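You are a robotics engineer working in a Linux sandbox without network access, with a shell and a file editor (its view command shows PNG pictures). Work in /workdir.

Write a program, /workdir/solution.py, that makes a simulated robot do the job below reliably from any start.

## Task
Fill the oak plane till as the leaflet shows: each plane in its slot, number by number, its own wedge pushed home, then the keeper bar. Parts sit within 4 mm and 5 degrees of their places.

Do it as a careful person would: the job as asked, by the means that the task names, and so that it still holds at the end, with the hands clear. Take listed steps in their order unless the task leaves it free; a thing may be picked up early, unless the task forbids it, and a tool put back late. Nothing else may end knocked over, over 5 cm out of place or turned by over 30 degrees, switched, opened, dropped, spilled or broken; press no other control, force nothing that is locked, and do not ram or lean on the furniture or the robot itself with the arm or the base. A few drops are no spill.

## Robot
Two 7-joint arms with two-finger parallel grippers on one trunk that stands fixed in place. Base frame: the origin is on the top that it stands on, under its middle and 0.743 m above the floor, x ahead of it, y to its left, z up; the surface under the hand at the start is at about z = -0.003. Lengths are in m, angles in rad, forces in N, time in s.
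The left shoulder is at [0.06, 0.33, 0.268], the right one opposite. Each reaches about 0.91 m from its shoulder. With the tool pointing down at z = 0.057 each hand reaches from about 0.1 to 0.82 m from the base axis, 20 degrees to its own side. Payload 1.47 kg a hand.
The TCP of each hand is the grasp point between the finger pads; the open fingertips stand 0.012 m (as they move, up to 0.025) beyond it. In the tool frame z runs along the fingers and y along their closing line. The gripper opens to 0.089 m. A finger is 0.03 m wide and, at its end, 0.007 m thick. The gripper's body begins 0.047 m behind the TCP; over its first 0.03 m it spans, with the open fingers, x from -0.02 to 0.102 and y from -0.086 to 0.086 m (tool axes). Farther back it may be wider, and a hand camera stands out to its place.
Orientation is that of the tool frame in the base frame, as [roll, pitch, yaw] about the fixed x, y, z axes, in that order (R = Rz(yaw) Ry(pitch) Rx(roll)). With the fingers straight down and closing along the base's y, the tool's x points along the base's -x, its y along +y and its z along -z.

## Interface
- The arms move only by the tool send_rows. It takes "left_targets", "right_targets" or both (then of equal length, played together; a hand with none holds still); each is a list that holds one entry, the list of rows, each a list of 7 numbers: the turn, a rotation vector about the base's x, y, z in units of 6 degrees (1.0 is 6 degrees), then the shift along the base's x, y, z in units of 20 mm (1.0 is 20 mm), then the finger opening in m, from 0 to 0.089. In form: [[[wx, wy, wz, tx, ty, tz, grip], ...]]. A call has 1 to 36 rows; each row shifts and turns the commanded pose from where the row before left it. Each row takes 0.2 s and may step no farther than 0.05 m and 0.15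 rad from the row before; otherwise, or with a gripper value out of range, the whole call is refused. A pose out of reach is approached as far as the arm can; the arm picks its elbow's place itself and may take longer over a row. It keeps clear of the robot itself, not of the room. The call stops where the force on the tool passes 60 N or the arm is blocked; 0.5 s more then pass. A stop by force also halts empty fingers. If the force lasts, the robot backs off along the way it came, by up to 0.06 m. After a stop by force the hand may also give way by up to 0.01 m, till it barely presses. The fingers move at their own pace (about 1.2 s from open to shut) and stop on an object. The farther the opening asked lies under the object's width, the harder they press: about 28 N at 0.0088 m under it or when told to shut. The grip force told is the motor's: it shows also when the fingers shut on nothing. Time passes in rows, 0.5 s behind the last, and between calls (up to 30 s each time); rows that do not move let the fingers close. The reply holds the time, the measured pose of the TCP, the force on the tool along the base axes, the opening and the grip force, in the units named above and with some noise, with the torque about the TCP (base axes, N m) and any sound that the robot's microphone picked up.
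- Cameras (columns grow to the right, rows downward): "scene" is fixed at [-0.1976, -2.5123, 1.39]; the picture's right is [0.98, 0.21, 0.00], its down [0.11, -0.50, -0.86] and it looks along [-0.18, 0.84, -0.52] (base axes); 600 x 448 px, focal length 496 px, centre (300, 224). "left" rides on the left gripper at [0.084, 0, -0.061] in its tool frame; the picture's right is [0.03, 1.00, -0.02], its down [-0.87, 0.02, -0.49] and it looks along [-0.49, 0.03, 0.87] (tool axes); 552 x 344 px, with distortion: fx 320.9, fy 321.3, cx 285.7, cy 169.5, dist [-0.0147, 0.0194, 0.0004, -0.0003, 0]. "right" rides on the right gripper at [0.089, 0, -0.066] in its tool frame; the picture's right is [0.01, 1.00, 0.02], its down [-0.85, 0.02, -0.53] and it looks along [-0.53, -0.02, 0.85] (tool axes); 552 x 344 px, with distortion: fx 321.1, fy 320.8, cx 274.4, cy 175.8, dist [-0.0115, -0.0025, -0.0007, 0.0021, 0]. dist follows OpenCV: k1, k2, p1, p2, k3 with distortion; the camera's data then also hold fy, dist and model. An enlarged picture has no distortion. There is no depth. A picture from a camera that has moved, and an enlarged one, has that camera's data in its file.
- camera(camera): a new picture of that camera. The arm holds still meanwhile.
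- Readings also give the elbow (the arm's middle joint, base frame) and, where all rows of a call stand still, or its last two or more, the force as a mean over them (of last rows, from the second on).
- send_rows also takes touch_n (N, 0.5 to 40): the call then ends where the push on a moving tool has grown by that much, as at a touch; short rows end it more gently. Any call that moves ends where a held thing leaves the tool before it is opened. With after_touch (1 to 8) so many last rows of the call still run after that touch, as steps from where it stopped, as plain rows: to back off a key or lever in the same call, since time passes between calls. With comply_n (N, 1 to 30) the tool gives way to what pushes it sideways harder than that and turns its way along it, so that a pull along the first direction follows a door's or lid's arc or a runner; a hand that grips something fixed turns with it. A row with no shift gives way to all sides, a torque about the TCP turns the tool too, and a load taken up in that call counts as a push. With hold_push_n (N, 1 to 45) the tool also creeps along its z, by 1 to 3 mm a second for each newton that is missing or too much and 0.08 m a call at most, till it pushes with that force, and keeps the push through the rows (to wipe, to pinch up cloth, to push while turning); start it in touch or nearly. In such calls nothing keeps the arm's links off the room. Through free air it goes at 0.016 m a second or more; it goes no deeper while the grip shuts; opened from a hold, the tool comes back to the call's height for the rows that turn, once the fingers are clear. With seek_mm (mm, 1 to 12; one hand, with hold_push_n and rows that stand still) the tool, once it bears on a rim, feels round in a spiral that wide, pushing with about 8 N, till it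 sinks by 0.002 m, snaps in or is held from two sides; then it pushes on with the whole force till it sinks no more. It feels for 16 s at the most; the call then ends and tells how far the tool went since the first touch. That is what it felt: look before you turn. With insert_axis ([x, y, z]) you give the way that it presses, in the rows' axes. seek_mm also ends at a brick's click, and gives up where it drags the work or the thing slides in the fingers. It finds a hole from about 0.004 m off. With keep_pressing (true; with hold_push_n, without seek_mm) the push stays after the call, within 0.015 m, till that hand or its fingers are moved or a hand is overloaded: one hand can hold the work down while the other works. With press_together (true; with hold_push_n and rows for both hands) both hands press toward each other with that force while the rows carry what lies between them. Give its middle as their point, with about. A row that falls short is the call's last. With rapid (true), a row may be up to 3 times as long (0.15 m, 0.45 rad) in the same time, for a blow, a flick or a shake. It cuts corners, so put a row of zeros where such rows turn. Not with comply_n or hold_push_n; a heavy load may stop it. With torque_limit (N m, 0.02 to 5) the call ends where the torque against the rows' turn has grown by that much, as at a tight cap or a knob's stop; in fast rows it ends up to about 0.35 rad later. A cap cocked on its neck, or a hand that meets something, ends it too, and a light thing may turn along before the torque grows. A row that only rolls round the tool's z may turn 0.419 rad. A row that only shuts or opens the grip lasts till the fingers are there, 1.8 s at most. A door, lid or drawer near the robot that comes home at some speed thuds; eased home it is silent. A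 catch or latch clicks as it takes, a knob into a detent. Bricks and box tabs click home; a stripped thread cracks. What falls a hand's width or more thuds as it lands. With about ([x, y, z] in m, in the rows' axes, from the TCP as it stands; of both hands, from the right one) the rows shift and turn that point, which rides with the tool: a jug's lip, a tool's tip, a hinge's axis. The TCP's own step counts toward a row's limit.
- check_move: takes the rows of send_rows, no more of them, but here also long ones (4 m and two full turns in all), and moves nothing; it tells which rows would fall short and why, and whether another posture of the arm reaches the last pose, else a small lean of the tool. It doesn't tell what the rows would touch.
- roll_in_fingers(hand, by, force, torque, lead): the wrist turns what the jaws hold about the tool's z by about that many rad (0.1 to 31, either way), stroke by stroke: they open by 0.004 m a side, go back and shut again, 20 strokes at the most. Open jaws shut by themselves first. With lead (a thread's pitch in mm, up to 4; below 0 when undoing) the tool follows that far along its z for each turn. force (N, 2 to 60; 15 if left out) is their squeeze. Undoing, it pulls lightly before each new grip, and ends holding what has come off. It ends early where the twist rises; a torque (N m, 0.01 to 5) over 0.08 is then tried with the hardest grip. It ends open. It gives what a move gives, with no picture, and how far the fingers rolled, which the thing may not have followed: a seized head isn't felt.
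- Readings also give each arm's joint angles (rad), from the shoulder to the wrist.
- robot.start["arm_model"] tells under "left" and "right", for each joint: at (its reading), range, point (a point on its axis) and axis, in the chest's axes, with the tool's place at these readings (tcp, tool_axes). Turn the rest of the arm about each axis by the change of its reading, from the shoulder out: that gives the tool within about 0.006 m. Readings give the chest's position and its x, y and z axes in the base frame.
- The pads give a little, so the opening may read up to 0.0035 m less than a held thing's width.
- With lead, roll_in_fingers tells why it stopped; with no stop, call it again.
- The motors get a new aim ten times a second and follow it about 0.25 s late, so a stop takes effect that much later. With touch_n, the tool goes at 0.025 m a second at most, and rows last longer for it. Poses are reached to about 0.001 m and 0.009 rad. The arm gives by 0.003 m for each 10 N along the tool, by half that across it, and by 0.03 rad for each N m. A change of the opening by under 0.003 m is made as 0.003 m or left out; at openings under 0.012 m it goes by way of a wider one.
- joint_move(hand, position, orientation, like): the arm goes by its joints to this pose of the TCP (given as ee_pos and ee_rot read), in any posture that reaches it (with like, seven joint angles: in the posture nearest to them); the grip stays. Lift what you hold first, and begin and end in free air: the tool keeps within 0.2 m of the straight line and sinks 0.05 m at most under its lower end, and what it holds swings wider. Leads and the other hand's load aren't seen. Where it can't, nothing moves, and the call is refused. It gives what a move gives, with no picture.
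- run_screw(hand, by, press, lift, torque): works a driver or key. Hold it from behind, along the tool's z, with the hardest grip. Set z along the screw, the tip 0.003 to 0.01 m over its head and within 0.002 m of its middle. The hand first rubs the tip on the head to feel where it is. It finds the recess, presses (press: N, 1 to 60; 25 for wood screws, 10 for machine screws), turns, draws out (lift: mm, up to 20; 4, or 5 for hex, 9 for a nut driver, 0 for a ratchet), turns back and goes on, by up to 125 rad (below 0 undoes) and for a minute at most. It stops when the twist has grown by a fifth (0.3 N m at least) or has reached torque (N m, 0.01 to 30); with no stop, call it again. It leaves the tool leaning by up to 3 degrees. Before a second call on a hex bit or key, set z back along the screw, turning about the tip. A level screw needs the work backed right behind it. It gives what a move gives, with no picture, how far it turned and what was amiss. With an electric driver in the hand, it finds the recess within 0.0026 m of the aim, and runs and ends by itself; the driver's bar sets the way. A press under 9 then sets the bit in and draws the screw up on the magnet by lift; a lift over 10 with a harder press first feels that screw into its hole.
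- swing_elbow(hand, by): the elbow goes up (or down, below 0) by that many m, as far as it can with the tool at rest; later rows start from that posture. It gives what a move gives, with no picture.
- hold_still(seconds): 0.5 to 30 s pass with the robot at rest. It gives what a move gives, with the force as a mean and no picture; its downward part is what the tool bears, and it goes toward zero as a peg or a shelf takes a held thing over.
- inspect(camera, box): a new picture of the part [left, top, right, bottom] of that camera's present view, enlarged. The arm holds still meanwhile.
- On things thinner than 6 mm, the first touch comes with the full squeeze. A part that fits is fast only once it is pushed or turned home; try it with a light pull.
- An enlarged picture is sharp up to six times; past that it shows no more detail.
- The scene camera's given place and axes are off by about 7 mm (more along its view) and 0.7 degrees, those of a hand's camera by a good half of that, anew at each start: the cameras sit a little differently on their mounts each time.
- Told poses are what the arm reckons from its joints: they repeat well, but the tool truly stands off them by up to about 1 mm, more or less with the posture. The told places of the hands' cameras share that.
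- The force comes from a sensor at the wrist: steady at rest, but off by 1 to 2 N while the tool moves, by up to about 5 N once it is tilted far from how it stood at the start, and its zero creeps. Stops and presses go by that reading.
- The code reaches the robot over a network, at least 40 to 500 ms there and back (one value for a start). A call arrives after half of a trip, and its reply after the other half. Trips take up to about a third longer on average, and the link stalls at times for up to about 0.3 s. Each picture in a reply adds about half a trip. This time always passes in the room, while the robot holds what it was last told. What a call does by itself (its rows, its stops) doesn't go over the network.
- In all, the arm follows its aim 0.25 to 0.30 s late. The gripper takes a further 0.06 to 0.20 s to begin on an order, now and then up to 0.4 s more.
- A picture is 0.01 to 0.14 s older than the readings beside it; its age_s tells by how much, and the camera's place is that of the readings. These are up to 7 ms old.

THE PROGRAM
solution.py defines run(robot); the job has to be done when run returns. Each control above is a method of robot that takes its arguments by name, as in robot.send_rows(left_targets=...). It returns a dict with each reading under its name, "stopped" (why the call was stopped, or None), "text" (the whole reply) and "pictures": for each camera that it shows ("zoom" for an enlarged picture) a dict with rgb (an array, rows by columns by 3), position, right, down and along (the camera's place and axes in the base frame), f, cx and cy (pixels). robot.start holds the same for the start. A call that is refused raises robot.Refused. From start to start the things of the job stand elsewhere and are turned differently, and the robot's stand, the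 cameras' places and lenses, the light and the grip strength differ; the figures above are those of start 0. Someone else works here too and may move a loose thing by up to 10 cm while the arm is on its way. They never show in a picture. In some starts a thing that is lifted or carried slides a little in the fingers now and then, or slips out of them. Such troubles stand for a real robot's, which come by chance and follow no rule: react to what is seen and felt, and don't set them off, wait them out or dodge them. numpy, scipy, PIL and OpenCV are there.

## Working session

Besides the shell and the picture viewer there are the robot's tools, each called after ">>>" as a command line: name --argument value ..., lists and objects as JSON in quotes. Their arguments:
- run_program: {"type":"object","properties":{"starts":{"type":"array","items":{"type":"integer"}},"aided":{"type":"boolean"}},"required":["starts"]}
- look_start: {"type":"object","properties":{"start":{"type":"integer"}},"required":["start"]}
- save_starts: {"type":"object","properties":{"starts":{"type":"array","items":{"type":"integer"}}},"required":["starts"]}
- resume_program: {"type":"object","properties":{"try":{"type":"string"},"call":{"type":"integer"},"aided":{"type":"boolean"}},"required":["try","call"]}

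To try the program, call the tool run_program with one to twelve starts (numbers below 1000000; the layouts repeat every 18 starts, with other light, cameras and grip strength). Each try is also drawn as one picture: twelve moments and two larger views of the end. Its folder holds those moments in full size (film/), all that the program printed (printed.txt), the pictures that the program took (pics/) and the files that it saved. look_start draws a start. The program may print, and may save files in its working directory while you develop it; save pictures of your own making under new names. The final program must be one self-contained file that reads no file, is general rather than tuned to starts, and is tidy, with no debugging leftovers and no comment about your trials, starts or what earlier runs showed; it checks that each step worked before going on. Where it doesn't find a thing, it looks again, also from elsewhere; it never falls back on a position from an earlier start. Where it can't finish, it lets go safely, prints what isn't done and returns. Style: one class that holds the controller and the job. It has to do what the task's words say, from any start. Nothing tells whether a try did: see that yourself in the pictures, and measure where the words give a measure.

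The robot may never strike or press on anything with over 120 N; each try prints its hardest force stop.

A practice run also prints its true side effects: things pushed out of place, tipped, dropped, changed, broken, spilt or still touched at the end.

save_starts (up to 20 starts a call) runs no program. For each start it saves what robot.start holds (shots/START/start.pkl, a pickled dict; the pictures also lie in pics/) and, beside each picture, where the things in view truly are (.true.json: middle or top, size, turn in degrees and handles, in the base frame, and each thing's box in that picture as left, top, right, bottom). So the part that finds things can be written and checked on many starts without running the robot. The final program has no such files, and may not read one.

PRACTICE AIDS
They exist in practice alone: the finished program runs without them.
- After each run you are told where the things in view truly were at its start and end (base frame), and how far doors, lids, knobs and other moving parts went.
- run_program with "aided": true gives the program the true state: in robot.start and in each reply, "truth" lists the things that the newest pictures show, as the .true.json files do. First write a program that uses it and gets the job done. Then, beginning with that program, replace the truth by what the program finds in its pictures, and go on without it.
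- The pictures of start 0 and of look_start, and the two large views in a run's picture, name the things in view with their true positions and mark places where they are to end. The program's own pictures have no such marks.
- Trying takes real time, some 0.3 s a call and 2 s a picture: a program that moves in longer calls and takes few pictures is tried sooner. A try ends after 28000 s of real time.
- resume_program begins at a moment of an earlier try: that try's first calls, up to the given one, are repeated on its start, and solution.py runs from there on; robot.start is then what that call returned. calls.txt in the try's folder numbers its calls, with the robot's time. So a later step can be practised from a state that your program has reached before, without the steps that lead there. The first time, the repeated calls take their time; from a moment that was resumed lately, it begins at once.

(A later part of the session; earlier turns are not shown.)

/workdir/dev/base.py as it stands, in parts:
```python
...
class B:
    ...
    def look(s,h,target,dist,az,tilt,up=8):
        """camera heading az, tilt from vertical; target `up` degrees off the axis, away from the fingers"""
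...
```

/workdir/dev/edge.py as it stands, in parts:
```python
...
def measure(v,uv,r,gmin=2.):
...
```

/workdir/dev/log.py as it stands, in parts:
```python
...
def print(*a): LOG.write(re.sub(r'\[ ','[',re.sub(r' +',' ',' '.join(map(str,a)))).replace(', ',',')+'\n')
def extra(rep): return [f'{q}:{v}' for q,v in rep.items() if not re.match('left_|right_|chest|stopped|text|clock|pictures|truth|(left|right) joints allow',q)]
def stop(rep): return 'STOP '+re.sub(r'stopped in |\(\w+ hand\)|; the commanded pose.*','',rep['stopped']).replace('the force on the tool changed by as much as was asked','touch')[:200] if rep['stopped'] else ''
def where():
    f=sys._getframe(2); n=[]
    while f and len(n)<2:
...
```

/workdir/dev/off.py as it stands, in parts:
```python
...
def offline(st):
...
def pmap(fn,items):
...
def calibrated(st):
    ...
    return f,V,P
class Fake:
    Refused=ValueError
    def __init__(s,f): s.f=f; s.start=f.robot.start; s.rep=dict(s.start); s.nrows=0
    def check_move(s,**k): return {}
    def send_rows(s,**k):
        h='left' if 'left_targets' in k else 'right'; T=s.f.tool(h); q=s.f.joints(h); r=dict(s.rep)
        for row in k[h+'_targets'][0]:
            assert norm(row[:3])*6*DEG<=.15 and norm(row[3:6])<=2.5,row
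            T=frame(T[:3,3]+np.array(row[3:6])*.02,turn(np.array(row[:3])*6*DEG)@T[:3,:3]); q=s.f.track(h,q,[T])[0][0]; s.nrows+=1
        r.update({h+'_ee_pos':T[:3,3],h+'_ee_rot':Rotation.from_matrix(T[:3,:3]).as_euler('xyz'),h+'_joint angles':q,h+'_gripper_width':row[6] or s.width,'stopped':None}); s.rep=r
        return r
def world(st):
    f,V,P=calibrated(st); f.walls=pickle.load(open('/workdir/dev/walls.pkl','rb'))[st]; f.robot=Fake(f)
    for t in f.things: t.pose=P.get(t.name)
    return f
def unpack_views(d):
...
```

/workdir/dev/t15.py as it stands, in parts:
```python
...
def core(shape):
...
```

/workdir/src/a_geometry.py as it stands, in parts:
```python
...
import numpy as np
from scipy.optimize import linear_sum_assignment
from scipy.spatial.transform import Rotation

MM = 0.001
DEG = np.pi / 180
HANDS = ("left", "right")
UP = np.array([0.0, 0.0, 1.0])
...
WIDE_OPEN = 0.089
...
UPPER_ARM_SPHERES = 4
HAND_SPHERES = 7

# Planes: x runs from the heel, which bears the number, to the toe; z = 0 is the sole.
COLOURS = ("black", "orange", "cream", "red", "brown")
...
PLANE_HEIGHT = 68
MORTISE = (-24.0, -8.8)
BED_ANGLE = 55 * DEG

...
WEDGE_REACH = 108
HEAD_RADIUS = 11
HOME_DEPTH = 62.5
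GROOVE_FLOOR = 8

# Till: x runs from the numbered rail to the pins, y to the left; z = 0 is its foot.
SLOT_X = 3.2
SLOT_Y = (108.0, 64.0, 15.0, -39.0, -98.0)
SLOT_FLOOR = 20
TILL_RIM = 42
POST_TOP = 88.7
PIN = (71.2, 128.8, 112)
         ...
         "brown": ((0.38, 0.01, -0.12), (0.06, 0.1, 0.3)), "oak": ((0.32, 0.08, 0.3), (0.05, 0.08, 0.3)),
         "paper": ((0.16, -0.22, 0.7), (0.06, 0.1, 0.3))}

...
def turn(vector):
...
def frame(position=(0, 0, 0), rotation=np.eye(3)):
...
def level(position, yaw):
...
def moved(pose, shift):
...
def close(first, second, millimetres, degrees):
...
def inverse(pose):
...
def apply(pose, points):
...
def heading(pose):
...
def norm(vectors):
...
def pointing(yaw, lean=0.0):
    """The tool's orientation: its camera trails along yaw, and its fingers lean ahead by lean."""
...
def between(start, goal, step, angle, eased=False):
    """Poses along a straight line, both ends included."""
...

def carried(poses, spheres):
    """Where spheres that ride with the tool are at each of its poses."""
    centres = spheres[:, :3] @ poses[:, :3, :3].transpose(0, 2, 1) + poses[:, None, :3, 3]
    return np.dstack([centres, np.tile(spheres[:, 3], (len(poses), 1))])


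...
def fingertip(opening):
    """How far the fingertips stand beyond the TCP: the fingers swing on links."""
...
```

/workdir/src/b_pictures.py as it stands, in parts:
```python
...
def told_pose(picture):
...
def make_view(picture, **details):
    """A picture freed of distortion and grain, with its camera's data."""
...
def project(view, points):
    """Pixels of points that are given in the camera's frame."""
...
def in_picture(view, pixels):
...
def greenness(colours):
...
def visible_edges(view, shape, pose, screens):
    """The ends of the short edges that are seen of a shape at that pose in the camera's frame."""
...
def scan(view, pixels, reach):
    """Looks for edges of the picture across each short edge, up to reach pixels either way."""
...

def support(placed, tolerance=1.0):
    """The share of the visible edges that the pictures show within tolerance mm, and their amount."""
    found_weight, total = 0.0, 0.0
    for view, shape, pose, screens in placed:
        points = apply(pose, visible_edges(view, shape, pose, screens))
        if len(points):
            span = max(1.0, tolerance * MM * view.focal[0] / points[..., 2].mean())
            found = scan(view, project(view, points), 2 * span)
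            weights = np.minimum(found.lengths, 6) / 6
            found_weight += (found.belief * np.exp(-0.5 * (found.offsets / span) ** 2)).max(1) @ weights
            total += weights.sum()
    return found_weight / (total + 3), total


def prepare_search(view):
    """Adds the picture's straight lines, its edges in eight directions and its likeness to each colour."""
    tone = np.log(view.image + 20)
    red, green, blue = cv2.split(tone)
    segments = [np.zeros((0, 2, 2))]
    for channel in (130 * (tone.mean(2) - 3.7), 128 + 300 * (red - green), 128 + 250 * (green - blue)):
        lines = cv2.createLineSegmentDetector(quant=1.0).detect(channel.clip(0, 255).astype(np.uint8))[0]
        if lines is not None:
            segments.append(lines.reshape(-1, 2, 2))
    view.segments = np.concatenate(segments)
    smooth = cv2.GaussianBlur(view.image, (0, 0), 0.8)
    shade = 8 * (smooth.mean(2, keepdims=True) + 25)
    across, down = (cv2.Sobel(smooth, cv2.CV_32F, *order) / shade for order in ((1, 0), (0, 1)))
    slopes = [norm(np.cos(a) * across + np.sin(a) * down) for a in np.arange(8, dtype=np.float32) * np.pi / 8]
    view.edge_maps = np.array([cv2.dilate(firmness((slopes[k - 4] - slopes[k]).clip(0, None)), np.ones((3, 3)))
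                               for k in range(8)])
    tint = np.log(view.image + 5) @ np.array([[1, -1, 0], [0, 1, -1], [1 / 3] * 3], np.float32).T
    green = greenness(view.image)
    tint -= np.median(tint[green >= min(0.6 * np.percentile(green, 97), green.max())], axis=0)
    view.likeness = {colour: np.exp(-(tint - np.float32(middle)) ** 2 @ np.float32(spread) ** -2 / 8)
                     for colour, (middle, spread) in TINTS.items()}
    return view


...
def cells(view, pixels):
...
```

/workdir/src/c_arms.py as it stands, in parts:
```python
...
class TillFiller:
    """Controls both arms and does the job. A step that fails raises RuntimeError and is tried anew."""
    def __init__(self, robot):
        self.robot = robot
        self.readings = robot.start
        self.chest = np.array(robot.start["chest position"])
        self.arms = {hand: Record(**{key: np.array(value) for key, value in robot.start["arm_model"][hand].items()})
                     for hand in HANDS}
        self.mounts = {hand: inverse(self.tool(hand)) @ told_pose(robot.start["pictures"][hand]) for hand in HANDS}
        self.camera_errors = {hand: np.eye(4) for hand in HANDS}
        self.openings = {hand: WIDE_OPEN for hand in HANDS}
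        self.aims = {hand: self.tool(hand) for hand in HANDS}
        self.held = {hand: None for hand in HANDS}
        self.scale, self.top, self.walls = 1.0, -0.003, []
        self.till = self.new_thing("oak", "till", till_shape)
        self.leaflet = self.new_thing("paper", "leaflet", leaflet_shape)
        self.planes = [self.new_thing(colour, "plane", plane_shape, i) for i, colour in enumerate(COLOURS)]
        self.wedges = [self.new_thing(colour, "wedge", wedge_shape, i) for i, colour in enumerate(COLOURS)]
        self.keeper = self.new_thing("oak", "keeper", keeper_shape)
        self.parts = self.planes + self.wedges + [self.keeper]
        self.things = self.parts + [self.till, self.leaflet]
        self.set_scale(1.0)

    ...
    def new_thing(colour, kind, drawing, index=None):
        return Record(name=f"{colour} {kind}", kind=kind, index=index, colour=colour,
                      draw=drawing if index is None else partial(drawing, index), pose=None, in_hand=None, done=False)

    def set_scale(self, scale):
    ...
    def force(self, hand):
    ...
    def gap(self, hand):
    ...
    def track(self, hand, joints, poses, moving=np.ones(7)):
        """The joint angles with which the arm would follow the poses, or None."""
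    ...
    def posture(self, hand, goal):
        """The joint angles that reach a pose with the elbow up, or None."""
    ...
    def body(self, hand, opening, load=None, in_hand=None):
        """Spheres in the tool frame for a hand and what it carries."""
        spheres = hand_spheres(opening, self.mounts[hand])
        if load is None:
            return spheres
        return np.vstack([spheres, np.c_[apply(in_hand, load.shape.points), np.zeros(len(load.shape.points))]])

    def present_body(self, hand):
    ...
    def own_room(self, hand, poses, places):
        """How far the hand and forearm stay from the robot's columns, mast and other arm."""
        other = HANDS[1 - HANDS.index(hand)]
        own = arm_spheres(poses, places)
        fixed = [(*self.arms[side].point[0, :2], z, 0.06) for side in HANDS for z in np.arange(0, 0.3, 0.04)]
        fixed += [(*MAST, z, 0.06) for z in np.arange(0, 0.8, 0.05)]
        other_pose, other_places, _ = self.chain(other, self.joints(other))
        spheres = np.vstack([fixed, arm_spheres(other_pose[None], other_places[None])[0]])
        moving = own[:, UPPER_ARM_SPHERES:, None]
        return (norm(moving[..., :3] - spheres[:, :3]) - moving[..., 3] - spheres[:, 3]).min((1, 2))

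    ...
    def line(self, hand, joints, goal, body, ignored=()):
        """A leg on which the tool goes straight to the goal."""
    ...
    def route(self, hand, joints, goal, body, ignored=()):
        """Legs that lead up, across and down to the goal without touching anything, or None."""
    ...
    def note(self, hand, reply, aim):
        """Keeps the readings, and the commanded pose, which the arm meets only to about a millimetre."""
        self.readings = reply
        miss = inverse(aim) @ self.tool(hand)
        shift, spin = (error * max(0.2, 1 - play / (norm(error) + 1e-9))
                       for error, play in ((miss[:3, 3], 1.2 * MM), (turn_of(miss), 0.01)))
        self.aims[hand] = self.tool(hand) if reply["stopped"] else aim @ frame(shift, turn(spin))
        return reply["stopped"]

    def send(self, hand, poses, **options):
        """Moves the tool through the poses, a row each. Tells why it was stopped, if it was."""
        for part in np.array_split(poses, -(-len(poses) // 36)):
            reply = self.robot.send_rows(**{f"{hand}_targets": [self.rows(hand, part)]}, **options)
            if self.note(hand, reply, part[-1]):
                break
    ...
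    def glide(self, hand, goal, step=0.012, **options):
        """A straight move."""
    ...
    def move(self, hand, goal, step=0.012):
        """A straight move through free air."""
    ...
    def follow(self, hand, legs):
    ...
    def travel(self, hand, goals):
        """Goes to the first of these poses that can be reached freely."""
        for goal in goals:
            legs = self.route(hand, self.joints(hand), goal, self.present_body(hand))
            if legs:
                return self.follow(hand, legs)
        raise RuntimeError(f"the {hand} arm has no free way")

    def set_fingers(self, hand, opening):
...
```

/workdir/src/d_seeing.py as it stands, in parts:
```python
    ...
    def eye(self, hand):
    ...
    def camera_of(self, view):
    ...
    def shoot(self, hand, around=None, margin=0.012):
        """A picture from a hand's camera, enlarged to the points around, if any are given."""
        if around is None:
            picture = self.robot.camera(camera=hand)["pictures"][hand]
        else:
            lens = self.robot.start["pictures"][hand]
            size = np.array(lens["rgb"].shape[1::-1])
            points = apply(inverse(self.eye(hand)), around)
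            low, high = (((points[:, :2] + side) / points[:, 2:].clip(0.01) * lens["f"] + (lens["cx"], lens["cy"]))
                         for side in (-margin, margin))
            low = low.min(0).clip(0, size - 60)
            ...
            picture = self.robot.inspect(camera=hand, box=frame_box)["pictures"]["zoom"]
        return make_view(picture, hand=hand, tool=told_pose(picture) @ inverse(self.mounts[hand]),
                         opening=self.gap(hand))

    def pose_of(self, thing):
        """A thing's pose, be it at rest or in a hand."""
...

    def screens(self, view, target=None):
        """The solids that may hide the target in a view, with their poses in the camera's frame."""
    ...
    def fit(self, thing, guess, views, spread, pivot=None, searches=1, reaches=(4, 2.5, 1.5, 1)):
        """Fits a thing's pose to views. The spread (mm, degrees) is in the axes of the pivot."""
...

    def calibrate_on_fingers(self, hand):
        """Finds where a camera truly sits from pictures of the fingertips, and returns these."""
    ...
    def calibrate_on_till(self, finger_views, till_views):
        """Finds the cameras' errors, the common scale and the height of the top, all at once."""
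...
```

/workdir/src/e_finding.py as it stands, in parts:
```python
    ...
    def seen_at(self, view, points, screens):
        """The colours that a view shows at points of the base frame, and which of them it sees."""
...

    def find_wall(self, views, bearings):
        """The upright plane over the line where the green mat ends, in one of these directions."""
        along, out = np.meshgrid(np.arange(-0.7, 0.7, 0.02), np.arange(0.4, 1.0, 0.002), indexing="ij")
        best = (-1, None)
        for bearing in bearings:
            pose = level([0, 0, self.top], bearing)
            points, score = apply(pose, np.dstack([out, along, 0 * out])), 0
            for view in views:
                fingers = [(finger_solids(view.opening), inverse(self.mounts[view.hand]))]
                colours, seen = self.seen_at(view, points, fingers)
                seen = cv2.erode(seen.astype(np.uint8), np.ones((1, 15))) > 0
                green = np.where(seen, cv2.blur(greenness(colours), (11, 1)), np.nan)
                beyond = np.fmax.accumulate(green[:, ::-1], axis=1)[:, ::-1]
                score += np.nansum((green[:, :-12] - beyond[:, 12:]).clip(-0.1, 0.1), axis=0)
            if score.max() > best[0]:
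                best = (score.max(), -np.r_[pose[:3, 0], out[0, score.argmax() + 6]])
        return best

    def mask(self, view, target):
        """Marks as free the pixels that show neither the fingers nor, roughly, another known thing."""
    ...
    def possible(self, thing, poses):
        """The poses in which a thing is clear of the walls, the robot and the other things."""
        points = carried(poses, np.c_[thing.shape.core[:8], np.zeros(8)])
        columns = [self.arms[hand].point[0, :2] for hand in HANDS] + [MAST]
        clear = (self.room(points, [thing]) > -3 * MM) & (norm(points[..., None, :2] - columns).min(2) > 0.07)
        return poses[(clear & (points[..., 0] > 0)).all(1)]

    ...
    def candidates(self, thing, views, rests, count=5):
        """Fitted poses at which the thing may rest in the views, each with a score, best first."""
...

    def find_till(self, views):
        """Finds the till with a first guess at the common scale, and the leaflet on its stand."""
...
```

```bash
cd /workdir
python3 - <<'EOF'
p='src/a_geometry.py'; s=open(p).read()
s=s.replace("HOME_DEPTH = 62.5","HOME_DEPTH = 62.3").replace("BED_ANGLE = 55 * DEG","BED_MOUTH = -22.0\nBED_ANGLE = 55 * DEG")
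s=s.replace("from scipy.optimize import linear_sum_assignment\n","")
s=s.replace('''"paper": ((0.16, -0.22, 0.7), (0.06, 0.1, 0.3))}''','''"paper": ((0.16, -0.22, 0.7), (0.06, 0.1, 0.3)), "mat": ((0, 0, 0), (0.05, 0.08, 0.4))}''')
s=s.replace("HAND_SPHERES = 7\n","HAND_SPHERES = 7\nATTEMPTS = 8\n")
s=s.replace('''def carried(poses, spheres):''','''def as_spheres(points):
    return np.c_[points, np.zeros(len(points))]


def other_hand(hand):
    return HANDS[1 - HANDS.index(hand)]


def carried(poses, spheres):''')
open(p,'w').write(s)

p='src/b_pictures.py'; s=open(p).read()
a=s.index('def support'); b=s.index('def prepare_search')
s=s[:a]+'''def support(placed, tolerance=1.0):
    """The share of the visible edges that the pictures show within tolerance mm, and their amount.

    Edges of a rare direction, such as the ends of a long part, count for more.
    """
    found_weight, total = 0.0, 0.0
    for view, shape, pose, screens in placed:
        points = apply(pose, visible_edges(view, shape, pose, screens))
        if len(points):
            span = max(1.0, tolerance * MM * view.focal[0] / points[..., 2].mean())
            found = scan(view, project(view, points), 2 * span)
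            weights = np.minimum(found.lengths, 6) / 6
            directions = found.normals.T * weights @ found.normals / weights.sum() + 0.1 * np.eye(2)
            weights *= 0.7 * (found.normals @ inverse(directions) * found.normals).sum(1)
            found_weight += (found.belief * np.exp(-0.5 * (found.offsets / span) ** 2)).max(1) @ weights
            total += weights.sum()
    return found_weight / (total + 3), total


'''+s[b:]
open(p,'w').write(s)

p='src/c_arms.py'; s=open(p).read()
s=s.replace("pose=None, in_hand=None, done=False)","\n                      pose=None, near=None, in_hand=None, done=False)").replace(", \n",",\n")
s=s.replace("np.c_[apply(in_hand, load.shape.points), np.zeros(len(load.shape.points))]","as_spheres(apply(in_hand, load.shape.points))")
s=s.replace("        other = HANDS[1 - HANDS.index(hand)]\n","        other = other_hand(hand)\n")
s=s.replace("self.scale, self.top, self.walls = 1.0, -0.003, []","self.parked = {hand: False for hand in HANDS}\n        self.top, self.walls, self.overviews = -0.003, [], []")
s=s.replace('''        self.aims[hand] = self.tool(hand) if reply["stopped"] else aim @ frame(shift, turn(spin))
''','''        self.aims[hand] = self.tool(hand) if reply["stopped"] else aim @ frame(shift, turn(spin))
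        self.parked[hand] = False
        load = self.held[hand]
        if load and (self.gap(hand) < 3 * MM or "left the tool" in (reply["stopped"] or "")):
            self.forget(load)
            self.held[hand] = load.in_hand = None
            raise RuntimeError(f"the {load.name} slipped out of the {hand} hand")
''')
s=s.replace('''        """Goes to the first of these poses that can be reached freely."""
        for goal in goals:
''','''        """Goes to the first of these poses that can be reached freely."""
        for goal in goals:
''')
s+='''
    def park(self, hand):
        """Takes a hand up and out of the way."""
        if not self.parked[hand]:
            side = self.arms[hand].point[0, 1]
            self.travel(hand, [frame([0.27, side * out, 0.48], pointing(-np.sign(side) * 100 * DEG))
                               for out in (1.5, 1.3, 1.1, 0.9)])
            self.parked[hand] = True
'''
open(p,'w').write(s)

p='src/d_seeing.py'; s=open(p).read()
s=s.replace('''        return make_view(picture, hand=hand, tool=told_pose(picture) @ inverse(self.mounts[hand]),
                         opening=self.gap(hand))
''','''        return self.view_of(hand, picture)

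    def view_of(self, hand, picture):
        tool = told_pose(picture) @ inverse(self.mounts[hand])
        return make_view(picture, hand=hand, tool=tool, opening=self.gap(hand))

    def vantage(self, hand, point, distance, yaw, tilt):
        """The tool pose from which the camera sees a point, tilted from straight down along yaw."""
        mount = self.mounts[hand]
        rotation = pointing(yaw, tilt + 5 * DEG - np.arctan2(-mount[0, 2], mount[2, 2]))
        return frame(point - distance * pointing(yaw, tilt)[:, 2] - rotation @ mount[:3, 3], rotation)

    def look_at(self, hand, point, distance, yaw, tilt):
        """Aims an empty hand's camera at a point, about from that distance and these angles (degrees)."""
        self.park(other_hand(hand))
        self.travel(hand, (self.vantage(hand, point, distance + farther, (yaw + aside) * DEG, slant * DEG)
                           for slant in (tilt, 5, 30) for aside in (0, 30, -30, 180, 60, -60, 90, -90)
                           for farther in (0, 0.08)))
        if self.openings[hand] < WIDE_OPEN:
            self.set_fingers(hand, WIDE_OPEN)

    def nearest_hand(self, point):
        return "left" if point[1] > 0.11 else "right"
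''')
s=s.replace('''    def screens(self''','''    def middle_of(self, thing):
        return apply(self.pose_of(thing), thing.shape.middle)

    def outline_of(self, thing):
        return apply(self.pose_of(thing), thing.shape.points)

    def forget(self, thing):
        """Drops a pose that no longer holds, and keeps only where to begin looking."""
        if thing.pose is not None:
            thing.near, thing.pose = self.middle_of(thing), None

    def move_till(self, pose):
        """Takes a new pose of the till, along with all that sits in it."""
        change = pose @ inverse(self.till.pose)
        for thing in self.things:
            if thing.done or thing is self.till:
                thing.pose = change @ thing.pose

    def screens(self''')
s=s.replace('''    def calibrate_on_fingers''','''    def measure(self, hand, thing, spread):
        """Fits a resting thing to a new, enlarged picture; None if it isn't about where it was."""
        found = self.fit(thing, thing.pose, [self.shoot(hand, self.outline_of(thing))], spread)
        return found.pose if found.share > SEEN[thing.kind] else None

    def measure_in_hand(self, hand):
        """Finds how a part sits in the fingers, between which it can only slide and pitch."""
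        part, view = self.held[hand], self.shoot(hand)
        fits = [self.fit(part, view.tool @ part.in_hand, [view], (play, 0.4, play, 0.3, 1.2 * play, 0.3), view.tool,
                         searches, reaches=(2, 1.2, 0.7, 0.4)) for play, searches in ((2, 1), (6, 3))]
        found = fits[int(fits[1].share > fits[0].share + 0.04)]
        part.in_hand = inverse(view.tool) @ found.pose

    def calibrate_on_fingers''')
open(p,'w').write(s)
p='src/a_geometry.py'; s=open(p).read()
s=s.replace("ATTEMPTS = 8\n",'''ATTEMPTS = 8

# The share of a thing's edges that a picture has to show, and the score that counts as a find.
SEEN = {"plane": 0.45, "wedge": 0.45, "keeper": 0.45, "till": 0.3}
FOUND = 0.72
''')
open(p,'w').write(s)

p='src/e_finding.py'; s=open(p).read()
s=s.replace("np.c_[thing.shape.core[:8], np.zeros(8)]","as_spheres(thing.shape.core[:8])")
s=s.replace('''        return best

''','''        return best[1]

    def find_walls(self, views):
        """Finds the two walls of the corner: the one on the left, and the one ahead, square to it."""
        left = self.find_wall(views, np.arange(75, 106) * DEG)
        self.walls = [left, self.find_wall(views, np.arctan2(left[0], -left[1]) + np.arange(-2, 3) * DEG)]

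''')
s=s[:s.index('    def find_till')]
s+='''    def best_find(self, thing, views, rests, needed=FOUND):
        """The best pose for a thing in the views, or None."""
        fits = [found for found in self.candidates(thing, views, rests)
                if found.score > needed and len(self.possible(thing, found.pose[None]))]
        return fits[0] if fits else None

    def rests(self, part, fallen):
        """How a part may lie: upright on the top or in the rest, or, once fallen, on any face and thing."""
        if not fallen:
            return [frame((self.top + height * MM) * UP) for height in (0, GROOVE_FLOOR)[:1 + (part.kind == "wedge")]]
        back = turn([0, -10.5 * DEG * (part.kind == "wedge"), 0])
        faces = [np.eye(3), turn([np.pi / 2, 0, 0]), turn([-np.pi / 2, 0, 0]), turn([np.pi, 0, 0]) @ back]
        return [frame((self.top + height * self.unit - (part.shape.points @ face[2]).min()) * UP, face)
                for face in faces[:2 if part.kind == "keeper" else 4]
                for height in (0, GROOVE_FLOOR, REST_TOP, TILL_RIM, SLOT_FLOOR + PLANE_HEIGHT)]

    def find_parts(self, parts, views, fallen=False):
        """Finds parts in the views, the clearest first, so that none takes another's place."""
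        for part in parts:
            self.forget(part)
        finds = [self.best_find(part, views, self.rests(part, fallen)) for part in parts]
        while any(finds):
            *finds, found = sorted(filter(None, finds), key=lambda found: found.score)
            if len(self.possible(found.thing, found.pose[None])):
                found.thing.pose = found.pose
            else:
                finds.append(self.best_find(found.thing, views, self.rests(found.thing, fallen)))

    def overview(self, attempt):
        """Pictures of the whole top from high above; each attempt looks from other places."""
        x, views = 0.35 + 0.06 * ((attempt + 1) % 3 - 1), []
        wall = self.walls[0]
        ys = np.linspace(-0.41, (wall[3] + 0.17 - x * wall[0]) / wall[1], 7)
        for y in [*ys[ys <= 0.11][::-1], *ys[ys > 0.11][::-1]]:
            point = np.array([x, y, self.top])
            self.look_at(self.nearest_hand(point), point, 0.43, -90, 4 * (attempt % 4))
            views.append(prepare_search(self.shoot(self.nearest_hand(point))))
        self.overviews = views
        return views

    def close_views(self, point):
        """Two near pictures of a place on the top, from either side."""
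        hand, views = self.nearest_hand(point), []
        for tilt in (25, -15):
            self.look_at(hand, np.r_[point[:2], self.top + 0.02], 0.28, -90, tilt)
            views.append(prepare_search(self.shoot(hand)))
        return views

    def find_loose_parts(self, views):
        """Finds all parts that are still to go in; the small wedges take a second, nearer look."""
        loose = [part for part in self.parts if not part.done]
        wedges = [part for part in loose if part.kind == "wedge"]
        for part in loose:
            self.forget(part)
        self.find_parts([part for part in loose if part.kind != "wedge"], views)
        self.find_parts(wedges, views)
        points, near = np.array([self.middle_of(wedge) for wedge in wedges if wedge.pose is not None]), []
        while len(points):
            neighbours = norm(points[:, None] - points) < 0.11
            group = neighbours[neighbours.sum(1).argmax()]
            near += self.close_views(points[group].mean(0))
            points = points[~group]
        if near:
            self.find_parts(wedges, near)

    def find_again(self, part, attempt):
        """Looks for a part around where it was last, then over the whole top."""
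        self.forget(part)
        if part.near is not None:
            self.find_parts([part], self.close_views(part.near), fallen=True)
        if part.pose is None:
            self.find_parts([part], self.overview(attempt), fallen=True)
        if part.pose is not None and (part.near is None or norm((self.middle_of(part) - part.near)[:2]) > 0.06):
            self.find_parts([part], self.close_views(self.middle_of(part)), fallen=True)
        if part.pose is None:
            raise RuntimeError(f"the {part.name} is nowhere to be seen")

    def survey(self, attempt):
        """Finds the walls, the till, the leaflet and the parts, and calibrates the cameras."""
        if not self.walls:
            starts = [self.view_of(hand, self.robot.start["pictures"][hand]) for hand in HANDS]
            self.finger_views = [view for hand in HANDS for view in self.calibrate_on_fingers(hand)]
            self.find_walls(starts)
        views, ground = self.overview(attempt), frame(self.top * UP)
        self.find_walls(views)
        sizes = [ground @ np.diag([growth] * 3 + [1]) for growth in np.arange(0.9, 1.12, 0.025) / self.scale]
        till, leaflet = self.best_find(self.till, views, sizes, 0.5), self.best_find(self.leaflet, views, [ground], 0.5)
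        if not till or not leaflet:
            raise RuntimeError("the till or its leaflet isn't to be seen")
        self.set_scale(self.scale * norm(till.pose[:3, 0]))
        self.till.pose, self.leaflet.pose = level([*till.pose[:2, 3], self.top], heading(till.pose)), leaflet.pose
        till_views = []
        for hand in HANDS:
            for yaw, tilt in ((-90, -10), (-90, 25), (90, 15)):
                self.look_at(hand, self.till.pose[:3, 3], 0.42, yaw, tilt)
                till_views.append(self.shoot(hand, self.outline_of(self.till)))
        if self.calibrate_on_till(self.finger_views, till_views) < 0.4:
            raise RuntimeError("the pictures of the till don't agree")
        self.find_loose_parts(views)
'''
open(p,'w').write(s)
p='src/a_geometry.py'; s=open(p).read()
s=s.replace("GROOVE_FLOOR = 8","GROOVE_FLOOR = 8\nREST_TOP = 14")
open(p,'w').write(s)
EOF
cat > src/f_job.py <<'EOF'

    # ------------------------------------------------------------ where parts belong and how to hold them

    def places(self, part):
        """The poses in which a part is where the leaflet shows it."""
        if part.kind == "plane":
            return [self.till.pose @ frame(self.unit * np.array([SLOT_X, SLOT_Y[part.index], SLOT_FLOOR]))]
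        if part.kind == "keeper":
            seat = self.unit * np.array([PIN[0], 0, POST_TOP])
            return [self.till.pose @ level(seat, yaw * DEG) for yaw in (90, -90)]
        mouth = frame(self.unit * np.array([BED_MOUTH, 0, PLANE_HEIGHT]), turn([0, BED_ANGLE, 0]))
        return [self.planes[part.index].pose @ mouth @ frame([self.unit * (HOME_DEPTH - WEDGE_REACH), 0, 0])]

    def place_like(self, part, pose):
        return min(self.places(part), key=lambda place: abs(place - pose).sum())

    def way_in(self, part, place):
        """The shift that takes a part from just outside its place into it."""
        if part.kind == "wedge":
            return place[:3, 0] * (HOME_DEPTH + 5) * self.unit
        return -UP * 30 * self.unit

    def grips(self, part):
        """Ways to hold an upright part: the tool's pose in its frame, and how little each is liked."""
        if part.kind == "plane":
            alongs = {along: abs(along) / 20 for along in range(-60, 61, 12)}
            leans = {lean: abs(lean) / 10 for lean in (0, 15, -15, 30, -30)}
            heights = {PLANE_HEIGHT - 24: 0, PLANE_HEIGHT - 18: 0.7, PLANE_HEIGHT - 13: 2.5}
        elif part.kind == "wedge":
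            alongs, heights = {4: 0, 22: 2}, {9: 0}
            leans = {lean: abs(lean - 50) / 10 for lean in range(-40, 51, 10)}
        else:
            alongs = {along: abs(along) / 12 for along in range(-80, 81, 20)}
            leans, heights = {lean: abs(lean) / 8 for lean in (0, 15, -15, 30, -30)}, {2.5: 0}
        width, grips = part.shape.size[1], []
        tip = fingertip(width)
        for along, lean, height, yaw in itertools.product(alongs, leans, heights, (0, np.pi)):
            sine, cosine = np.sin(lean * DEG), np.cos(lean * DEG)
            position = [along * self.unit - (tip - 12 * MM) * sine, 0,
                        height * self.unit + (tip - 3 * MM) * cosine + (13 * abs(sine) + 3) * MM]
            grips.append(Record(pose=frame(position, turn([0, -lean * DEG, 0]) @ pointing(yaw)), width=width,
                                cost=alongs[along] + leans[lean] + heights[height], what=(along, lean, height, round(yaw)),
                                final=part.kind != "wedge" or (along < 10 and lean > 0 and yaw > 0)))
        return grips

    def can_stand(self, hand, pose, body, ignored):
        """Whether the arm can hold its tool at a pose without touching anything."""
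        joints = self.posture(hand, pose)
        leg = joints is not None and self.leg(hand, joints[None], body, ignored, straight=True)
        return bool(leg) and leg.room[0] > 0

    def reach(self, hand, joints, goal, way, body, ignored):
        """Legs that lead to the goal less the way, if the tool can go straight on from there; or None."""
        legs = self.can_stand(hand, goal, body, ignored) and self.route(hand, joints, moved(goal, -way), body, ignored)
        last = legs and self.line(hand, legs[-1].joints, goal, body, ignored)
        return legs if last and last.room.min() > 0 else None

    def reachable_place(self, hand, part, grip):
        """A place of the part into which this hand can put it with this grip, or None."""
        body = self.body(hand, grip.width + 6 * MM)
        for place in self.places(part) if grip.final else ():
            ends = (place, moved(place, 0.02 * UP - self.way_in(part, place)))
            if all(self.can_stand(hand, pose @ grip.pose, body, [part]) for pose in ends):
                return place
        return None

    def free_grips(self, part):
        """The grips for which the fingers have room where the part lies, best first, with their opening."""
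        grips = self.grips(part)
        poses = part.pose @ np.array([grip.pose for grip in grips])
        rooms = self.room(carried(poses, self.body("left", grips[0].width + 4 * MM)), [part]).min(1)
        for grip, room in zip(grips, rooms):
            grip.opening = min(grip.width + 4 * MM + min(1.2 * room, 10 * MM), WIDE_OPEN)
            grip.cost += max(0, 6 - room / MM) / 2.5
        return sorted((grip for grip, room in zip(grips, rooms) if room > MM), key=lambda grip: grip.cost)

    def plan_pick(self, part):
        """A hand, a grip and the way to it; if possible one with which the part can go straight in."""
        near, grips = self.nearest_hand(self.middle_of(part)), self.free_grips(part)
        height = self.outline_of(part)[:, 2].max() + 0.075
        for direct, hand in itertools.product((True, False), (near, other_hand(near))):
            self.park(other_hand(hand))
            for grip in grips:
                grasp, body = part.pose @ grip.pose, self.body(hand, grip.opening)
                if direct and self.reachable_place(hand, part, grip) is None:
                    continue
                legs = self.reach(hand, self.joints(hand), grasp, (grasp[2, 3] - height) * UP, body, [part])
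                if legs:
                    return hand, grip, legs
        raise RuntimeError(f"there is no way to hold the {part.name}")

    # ------------------------------------------------------------ picking up and letting go

    def pick(self, part):
        """Measures a part from just above, takes it and lifts it."""
        hand, grip, legs = self.plan_pick(part)
        if self.openings[hand] != grip.opening:
            self.set_fingers(hand, grip.opening)
        self.follow(hand, legs)
        pose = self.measure(hand, part, (3, 3, 0.5, 0, 0, 2))
        if pose is None:
            raise RuntimeError(f"the {part.name} isn't where it was")
        part.pose, grasp = pose, pose @ grip.pose
        above = frame([*grasp[:2, 3], self.tool(hand)[2, 3] - 0.035], grasp[:3, :3])
        self.move(hand, above)
        if self.glide(hand, grasp, touch_n=6) and not close(self.tool(hand), grasp, 4, 2):
            self.glide(hand, above)
            raise RuntimeError(f"the fingers met something over the {part.name}")
        self.set_fingers(hand, 0)
        if abs(self.gap(hand) + 0.2 * MM - grip.width) > 1.0 * MM:
            self.set_fingers(hand, grip.opening)
            self.glide(hand, above)
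            raise RuntimeError(f"what the fingers closed on isn't as wide as the {part.name}")
        self.held[hand], part.in_hand = part, inverse(self.tool(hand)) @ part.pose
        self.move(hand, moved(above, 0.015 * UP))
        return hand, grip

    def let_go(self, hand):
        """Opens the fingers a little and draws them up and away from a part that rests."""
        part = self.held[hand]
        part.pose = self.pose_of(part)
        self.held[hand] = part.in_hand = None
        self.set_fingers(hand, self.gap(hand) + 7 * MM)
        self.glide(hand, moved(self.aims[hand], 0.06 * UP))

    def free_spots(self, hand, part):
        """Upright poses of a part on bare mat, with room around it, those handiest for this arm first."""
        handy = np.array([0.42, self.arms[hand].point[0, 1]])
        grid = sorted(itertools.product(np.arange(0.18, 0.66, 0.04), np.arange(-0.6, 0.7, 0.04)),
                      key=lambda spot: norm(spot - handy))
        around = np.array(list(itertools.product(np.linspace(-0.5, 0.5, 9), (-0.5, 0, 0.5), (0,))))
        around = around * (part.shape.size + 0.07)
        for spot, yaw in itertools.product(grid, np.arange(-180, 180, 45) * DEG):
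            pose = level([*spot, self.top], yaw)
            points = apply(pose, around)
            if self.room(as_spheres(points + 0.01 * UP)).min() > 0.02 and self.bare(points):
                yield pose @ frame(part.shape.middle * [-1, -1, 0])

    def set_down(self, hand):
        """Stands the held part on the mat, so that it can be taken anew with a better grip."""
        part = self.held[hand]
        body, grip = self.body(hand, self.gap(hand) + 8 * MM), inverse(part.in_hand)
        wanted = [good for good in self.grips(part) if good.final and good.cost < 1.5]
        for pose in self.free_spots(hand, part):
            if not (self.can_stand(hand, pose @ grip, body, [part])
                    and any(self.can_stand(hand, pose @ good.pose, body, [part]) for good in wanted[:4])):
                continue
            above = moved(pose @ grip, 0.035 * UP)
            legs = self.route(hand, self.joints(hand), above, self.present_body(hand))
            if legs:
                self.follow(hand, legs)
                self.glide(hand, moved(above, -0.045 * UP), 0.003, touch_n=6)
                if self.tool(hand)[2, 3] < above[2, 3] - 0.029:
                    self.let_go(hand)
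                    part.pose = pose
                    return
                self.move(hand, above)
        raise RuntimeError(f"there is no place to set the {part.name} down")

    def fetch(self, part):
        """Takes a part up with a grip that can put it in; gives the hand and the place."""
        for _ in range(3):
            hand, grip = self.pick(part)
            place = self.reachable_place(hand, part, grip)
            if place is not None:
                return hand, place
            self.measure_in_hand(hand)
            self.set_down(hand)
        raise RuntimeError(f"no grip on the {part.name} leads to its place")

    # ------------------------------------------------------------ putting in

    def sight(self, hand, part, place):
        """Carries a part to just above its place, and measures the place anew from there."""
        tool = moved(place, -self.way_in(part, place)) @ inverse(part.in_hand)
        if part.kind == "wedge":
            ahead = self.planes[part.index].pose[:3, 0]
            mouth = apply(place, [(WEDGE_REACH - HOME_DEPTH) * self.unit, 0, 0]) + 0.025 * ahead
            camera = tool @ self.mounts[hand]
            border = camera[:3, :3] @ [0, 1, 0.45]
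            tool = moved(tool, ahead * max(0, (mouth - camera[:3, 3]) @ border / (ahead @ border)))
        self.travel(hand, [moved(tool, lift * UP) for lift in (0.012, 0.022, 0.035)])
        holder = self.planes[part.index] if part.kind == "wedge" else self.till
        pose = self.measure(hand, holder, (2, 2, 0.2, 0, 0, 0.5))
        if pose is None:
            raise RuntimeError(f"the {holder.name} isn't where it was")
        if holder is self.till:
            self.move_till(pose)
        holder.pose = pose
        return self.place_like(part, place)

    def short_of(self, part, place):
        """How far a part still is from its place, along its way in."""
        way = self.way_in(part, place)
        return (apply(place, part.shape.middle) - self.middle_of(part)) @ way / norm(way)

    def seat(self, hand, part, place):
        """Lowers a plane or the keeper into its place; where it catches, tries a little to the side."""
        way = self.way_in(part, place)
        for along, across in ((0, 0), (0, 0), (2.5, 0), (-2.5, 0), (0, 2), (0, -2), (5, 0), (-5, 0)):
            self.measure_in_hand(hand)
            goal = place @ frame([along * MM, across * MM, 0]) @ inverse(part.in_hand)
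            self.glide(hand, moved(goal, -way), touch_n=8)
            self.glide(hand, moved(goal, 0.2 * way), 0.004, touch_n=8)
            if self.short_of(part, place) < 5 * MM:
                return
            self.move(hand, moved(goal, -1.3 * way))
        raise RuntimeError(f"the {part.name} won't go into its place")

    def enter(self, hand, wedge, place):
        """Feels a wedge's tip into the mortise: once in, it slides on or holds against a light pull."""
        axis, way = place[:3, 0], self.way_in(wedge, place)
        for across in (0, 1.3, -1.3, 2.6, -2.6, 0.6, -0.6, 3.9, -3.9):
            self.measure_in_hand(hand)
            outside = moved(place @ frame([0, across * MM, 2.5 * MM]), -way) @ inverse(wedge.in_hand)
            self.send(hand, [*between(self.aims[hand], outside, 0.012, 0.1)[1:], outside, outside])
            unloaded = self.force(hand)
            if not self.glide(hand, moved(outside, 0.02 * axis - 0.002 * place[:3, 2]), 0.0015, touch_n=6):
                return
            back = moved(self.aims[hand], -0.004 * axis)
            self.send(hand, [back] * 3)
            if (self.force(hand) - unloaded) @ axis > 1.2:
                return
            self.move(hand, moved(outside, 0.003 * UP))
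        raise RuntimeError(f"the {wedge.name} won't enter its mortise")

    def drive(self, hand, wedge, place):
        """Pushes an entered wedge down its bed as hard as the fingers hold it."""
        axis = place[:3, 0]
        self.glide(hand, moved(self.aims[hand], (self.short_of(wedge, place) + 3 * MM) * axis), 0.005, touch_n=26)
        self.send(hand, [self.aims[hand]] * 6, hold_push_n=22, insert_axis=axis.tolist())
        self.send(hand, [moved(self.tool(hand), -MM * axis)])

    def press(self, hand, wedge):
        """Presses a tight wedge home with the shut fingers on its head."""
        place = self.places(wedge)[0]
        axis, body = place[:3, 0], self.body(hand, 0)
        head = apply(wedge.pose, [0, 0, HEAD_RADIUS * self.unit])
        way = (self.short_of(wedge, place) + 0.015) * axis
        self.set_fingers(hand, 0)
        for lean, yaw in itertools.product((35, 25, 15), (np.pi, 0)):
            rotation = place[:3, :3] @ turn([0, -BED_ANGLE - lean * DEG, 0]) @ pointing(yaw)
            ready = frame(head - rotation[:, 2] * (fingertip(0) + HEAD_RADIUS * self.unit) - 0.015 * axis, rotation)
            legs = (self.can_stand(hand, moved(ready, way), body, [wedge])
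                    and self.route(hand, self.joints(hand), ready, body))
            if legs:
                self.follow(hand, legs)
                self.glide(hand, moved(ready, way + 0.014 * axis), 0.002, touch_n=40)
                self.move(hand, ready)
                return
        raise RuntimeError(f"the {hand} hand can't get at the head of the {wedge.name}")

    def inspect_seat(self, hand, part):
        """Looks at a part's place. Tells whether the part is there, or on its way in."""
        place = self.places(part)[0]
        self.look_at(hand, apply(place, part.shape.middle), *VIEWS[part.kind])
        way = self.way_in(part, place)
        points = apply(place, part.shape.points)
        view = self.shoot(hand, np.vstack([points, points - way]))
        shares = np.arange(0, 0.95, 0.07) if part.kind == "wedge" else (0, 0.35, 0.7)
        spread = (2, 0.7, 0.7, 0, 0.7, 0.3) if part.kind == "wedge" else (1.5, 1, 3, 0.3, 2, 0.3)
        found = max((self.fit(part, moved(place, -share * way), [view], spread, place @ frame(part.shape.middle))
                     for share in shares), key=lambda found: found.share)
        if found.share > SEEN[part.kind]:
            part.pose = found.pose
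        return found.share > SEEN[part.kind]

    def is_home(self, part):
        middle = frame(part.shape.middle)
        return close(part.pose @ middle, self.place_like(part, part.pose) @ middle, 4, 3)

    def install(self, part, attempt):
        """Brings a part into its place, and sees that it sits there."""
        if attempt or part.pose is None:
            self.find_again(part, attempt)
        hand, place = self.fetch(part)
        place = self.sight(hand, part, place)
        if part.kind == "wedge":
            self.enter(hand, part, place)
            self.drive(hand, part, place)
        else:
            self.seat(hand, part, place)
        self.let_go(hand)
        seen = self.inspect_seat(hand, part)
        if seen and part.kind == "wedge" and self.short_of(part, place) > 2 * MM:
            self.press(hand, part)
            seen = self.inspect_seat(hand, part)
        if not seen or not self.is_home(part):
            raise RuntimeError(f"the {part.name} doesn't sit in its place")
        part.done = True

    # ------------------------------------------------------------ the job

    def empty_hands(self):
        for hand in HANDS:
            if self.held[hand]:
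                self.set_down(hand)

    def persist(self, step):
        """Tries a step until it works, each time with empty hands."""
        for attempt in range(ATTEMPTS):
            try:
                self.empty_hands()
                step(attempt)
                return True
            except (RuntimeError, self.robot.Refused) as trouble:
                print(f"Trouble: {trouble}.")
        return False

    def stand_clear(self, _attempt):
        for hand in HANDS:
            self.park(hand)

    def run(self):
        if self.persist(self.survey):
            for part in self.parts:
                if not self.persist(partial(self.install, part)):
                    break
        self.persist(self.stand_clear)
        missing = [part.name for part in self.parts if not part.done]
        print("Not in place: " + ", ".join(missing) + "." if missing else "The till is filled.")


def run(robot):
    TillFiller(robot).run()
EOF
python3 - <<'EOF'
p='/workdir/src/a_geometry.py'; s=open(p).read()
s=s.replace("FOUND = 0.72\n",'''FOUND = 0.72

# From where a part in its place is looked at: distance, yaw and tilt.
VIEWS = {"plane": (0.27, -90, 15), "wedge": (0.25, -130, 40), "keeper": (0.33, -130, 30)}
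''')
open(p,'w').write(s)
p='/workdir/src/e_finding.py'; s=open(p).read()
s=s.replace('''    def mask(self''','''    def bare(self, points):
        """Whether the overviews show green mat at all these points."""
        likeness = np.zeros(len(points))
        for view in self.overviews:
            pixels = project(view, apply(inverse(self.camera_of(view)), points))
            likeness = np.maximum(likeness, view.likeness["mat"][cells(view, pixels)] * in_picture(view, pixels))
        return likeness.min() > 0.4

    def mask(self''')
open(p,'w').write(s)
EOF
cat > dev/t10.py <<'EOF'
from off import *
W=pickle.load(open('/workdir/dev/walls.pkl','rb'))
def one(st):
    f,V,P=calibrated(st); f.top=-.003; f.camera_errors={h:frame(E[:3,3]) for h,E in f.camera_errors.items()}; o=[]; t=time.time()
    for names in(('ls','rs'),('r0','r1','r2','r3','l0','l1','l3')):
        f.find_walls([V[n] for n in names if n in V]); p=np.array([.4,.4,0])
        o+=[(round(((p@a[:3]-a[3])-(p@b[:3]-b[3]))*1e3),round(np.degrees(np.cross(a[:3],b[:3])[2]))) for a,b in zip(f.walls,W[st])]
    return '%d %s %.0fs'%(st,o,time.time()-t)
print(*pmap(one,range(18)),sep='\n')
EOF
cd dev && python3 t10.py
```

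```text
0 [(2, -2), (-24, -2), (3, -1), (-91, -5)] 1s
1 [(0, 1), (-8, 0), (0, 0), (7, 1)] 1s
2 [(8, 5), (2, 1), (-8, 2), (-28, -2)] 1s
3 [(4, 3), (6, 0), (-18, 0), (-51, -3)] 2s
4 [(0, 1), (6, 1), (-47, -8), (-39, -4)] 2s
5 [(9, 1), (6, 0), (1, 1), (-4, 0)] 2s
6 [(4, 2), (2, 0), (-2, 0), (-13, -1)] 1s
7 [(3, 1), (-206, 2), (-10, 3), (-210, 2)] 1s
8 [(2, 0), (16, 0), (-15, -4), (2, 0)] 1s
9 [(6, 2), (-8, 0), (-1, 1), (-8, 0)] 1s
10 [(4, 1), (-4, 1), (0, 0), (-99, 4)] 1s
11 [(6, 0), (13, 1), (-29, 19), (213, 21)] 1s
12 [(-3, 2), (7, 1), (-101, -3), (-13, -1)] 1s
13 [(4, 2), (2, 1), (0, 0), (-6, 0)] 1s
14 [(7, 2), (-4, 1), (-2, 1), (-15, 4)] 1s
15 [(0, 0), (2, -1), (0, -1), (-10, -1)] 1s
16 [(0, 0), (-14, 0), (-49, 5), (-13, 4)] 2s
17 [(6, 3), (-3, 3), (0, 0), (-12, 0)] 1s
```

```bash
cd /workdir && python3 - <<'EOF'
p='src/e_finding.py'; s=open(p).read()
a=s.index('    def find_wall('); b=s.index('    def bare')
s=s[:a]+'''    def find_wall(self, views, bearings):
        """The upright plane over the line where the green mat ends, in one of these directions."""
        along, out = np.meshgrid(np.arange(-0.7, 0.7, 0.02), np.arange(0.4, 1.0, 0.002), indexing="ij")
        screens, best = [self.screens(view, self.till) for view in views], (-1, None)
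        for bearing in bearings:
            pose = level([0, 0, self.top], bearing)
            points, score = apply(pose, np.dstack([out, along, 0 * out])), 0
            for view, hiding in zip(views, screens):
                colours, seen = self.seen_at(view, points, hiding)
                seen = cv2.erode(seen.astype(np.uint8), np.ones((1, 15))) > 0
                green = np.where(seen, cv2.blur(greenness(colours), (11, 1)), np.nan)
                beyond = np.fmax.accumulate(green[:, ::-1], axis=1)[:, ::-1]
                score += np.nansum((green[:, :-12] - beyond[:, 12:]).clip(-0.1, 0.1), axis=0)
            if score.max() > best[0]:
                best = (score.max(), -np.r_[pose[:3, 0], out[0, score.argmax() + 6]])
        return best[1]

'''+s[b:]
s=s.replace("return poses[(clear & (points[..., 0] > 0)).all(1)]","return poses[(clear & (points[..., 0] > 0) & (points[..., 0] < REACH)).all(1)]")
s=s.replace('"""The poses in which a thing is clear of the walls, the robot and the other things."""','"""The poses in which a thing is within reach and clear of the walls, the robot and other things."""')
s=s.replace('''            starts = [self.view_of(hand, self.robot.start["pictures"][hand]) for hand in HANDS]
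            self.finger_views = [view for hand in HANDS for view in self.calibrate_on_fingers(hand)]
            self.find_walls(starts)
        views, ground = self.overview(attempt), frame(self.top * UP)
        self.find_walls(views)
''','''            self.first_views = [prepare_search(self.view_of(hand, self.robot.start["pictures"][hand])) for hand in HANDS]
            self.finger_views = [view for hand in HANDS for view in self.calibrate_on_fingers(hand)]
            self.walls = [self.find_wall(self.first_views, np.arange(78, 103) * DEG)]
        views, ground = self.overview(attempt), frame(self.top * UP)
''')
s=s.replace('''        till, leaflet = self.best_find(self.till, views, sizes, 0.5), self.best_find(self.leaflet, views, [ground], 0.5)
''','''        till = self.best_find(self.till, views, sizes, 0.5)
        leaflet = self.best_find(self.leaflet, views + self.first_views, [ground], 0.5)
''')
s=s.replace('''        till_views = []
''','''        self.walls = [self.find_wall(views + self.first_views, heading(self.till.pose) + (side + np.arange(-2, 3)) * DEG)
                      for side in (90, 0)]
        till_views = []
''')
open(p,'w').write(s)
p='src/c_arms.py'; s=open(p).read()
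s=s.replace("self.top, self.walls, self.overviews = -0.003, [], []","self.top, self.walls = -0.003, []\n        self.first_views, self.finger_views, self.overviews = [], [], []")
open(p,'w').write(s)
EOF
cat > dev/t10.py <<'EOF'
from off import *
def one(st):
    f,V,P=calibrated(st); f.top=-.003; f.camera_errors={h:frame(E[:3,3]) for h,E in f.camera_errors.items()}; o=[]; t=time.time()
    views=[prepare_search(V[n]) for n in('ls','rs','r0','r1','r2','r3','l0','l1','l3') if n in V]; T=P['till']
    f.walls=[f.find_wall(views[:2],np.arange(78,103)*DEG)]
    L=f.candidates(f.leaflet,views,[frame(f.top*UP)]); f.leaflet.pose=L[0].pose
    W=f.walls+[f.find_wall(views,heading(T)+(s+np.arange(-2,3))*DEG) for s in(90,0)]
    return '%d leaf %.0f %.2f'%(st,norm((L[0].pose-P['leaflet'])[:2,3])*1e3,L[0].score)+str([round((T[:3,3]@w[:3]-w[3])*1e3) for w in W])
print(*pmap(one,range(18)),sep=' | ')
EOF
python3 - <<'EOF'
p='/workdir/dev/off.py'; s=open(p).read()
a=s.index('class Fake'); b=s.index('def world')
s=s[:a]+'''class Fake:
    Refused=ValueError
    def __init__(s,f): s.f=f; s.start=f.robot.start; s.rep=dict(s.start); s.width=0
    def put(s,h,T,q,w=None):
        s.rep=dict(s.rep); s.rep.update({h+'_ee_pos':T[:3,3],h+'_ee_rot':Rotation.from_matrix(T[:3,:3]).as_euler('xyz'),h+'_joint angles':q,'stopped':None})
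        if w is not None: s.rep[h+'_gripper_width']=w or s.width
        return s.rep
    def joint_move(s,hand,position,orientation,like): return s.put(hand,frame(position,Rotation.from_euler('xyz',orientation).as_matrix()),np.array(like))
    def send_rows(s,**k):
        h='left' if 'left_targets' in k else 'right'; T=s.f.tool(h); q=s.f.joints(h)
        for row in k[h+'_targets'][0]:
            assert norm(row[:3])*6*DEG<=.15 and norm(row[3:6])<=2.5,row
            T=frame(T[:3,3]+np.array(row[3:6])*.02,turn(np.array(row[:3])*6*DEG)@T[:3,:3]); q=s.f.track(h,q,[T])[0]
        return s.put(h,T,q,row[6])
'''+s[b:]
open(p,'w').write(s)
EOF
cat > dev/t11.py <<'EOF'
from off import *
def one(st):
    f=world(st); V=offline(st)[1]; f.overviews=[prepare_search(V[n]) for n in('r0','r1','r2','r3','l0','l1')]; out=[]
    f.measure=lambda h,t,s:t.pose; f.measure_in_hand=lambda h:None
    pick=f.pick
    def p(part): h,g=pick(part); out.append('%s%s'%(h[0],','.join(map(str,g.what[:2]+g.what[3:])))+(':%.0f'%((g.opening-g.width)*500) if g.opening-g.width<.01 else '')); return h,g
    f.pick=p; t0=time.time()
    for part in f.parts:
        f.robot.width=part.shape.size[1]; t=time.time()
        try:
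            h,place=f.fetch(part); f.sight(h,part,place); f.move(h,place@inverse(part.in_hand)); f.let_go(h); f.look_at(h,f.middle_of(part),*VIEWS[part.kind])
            if part.kind=='wedge': f.robot.width=0; f.press(h,part)
        except RuntimeError as e: out.append('<%s>'%e); f.held={h:None for h in HANDS}; part.in_hand=None
        part.pose=f.places(part)[0]; part.done=True; out.append('|' if time.time()-t<6 else '(%.0fs)|'%(time.time()-t))
    return '%d %.0fs '%(st,time.time()-t0)+' '.join(out)
print(*pmap(one,[int(a) for a in sys.argv[1:]] or range(18)),sep='\n')
EOF
cd dev && python3 t10.py && python3 t11.py
```

```text
multiprocessing.pool.RemoteTraceback: 
"""
Traceback (most recent call last):
  File "/workdir/dev/t10.py", line 6, in one
    L=f.candidates(f.leaflet,views,[frame(f.top*UP)]); f.leaflet.pose=L[0].pose
  File "<string>", line 1072, in candidates
  File "<string>", line 1053, in possible
NameError: name 'REACH' is not defined
"""

The above exception was the direct cause of the following exception:

Traceback (most recent call last):
  File "/workdir/dev/t10.py", line 9, in <module>
    print(*pmap(one,range(18)),sep=' | ')
           ~~~~^^^^^^^^^^^^^^^
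  File "/workdir/dev/off.py", line 46, in pmap
    with mp.get_context('fork').Pool(2) as p: return p.map(fn,items,1)
                                                     ~~~~~^^^^^^^^^^^^
NameError: name 'REACH' is not defined
```

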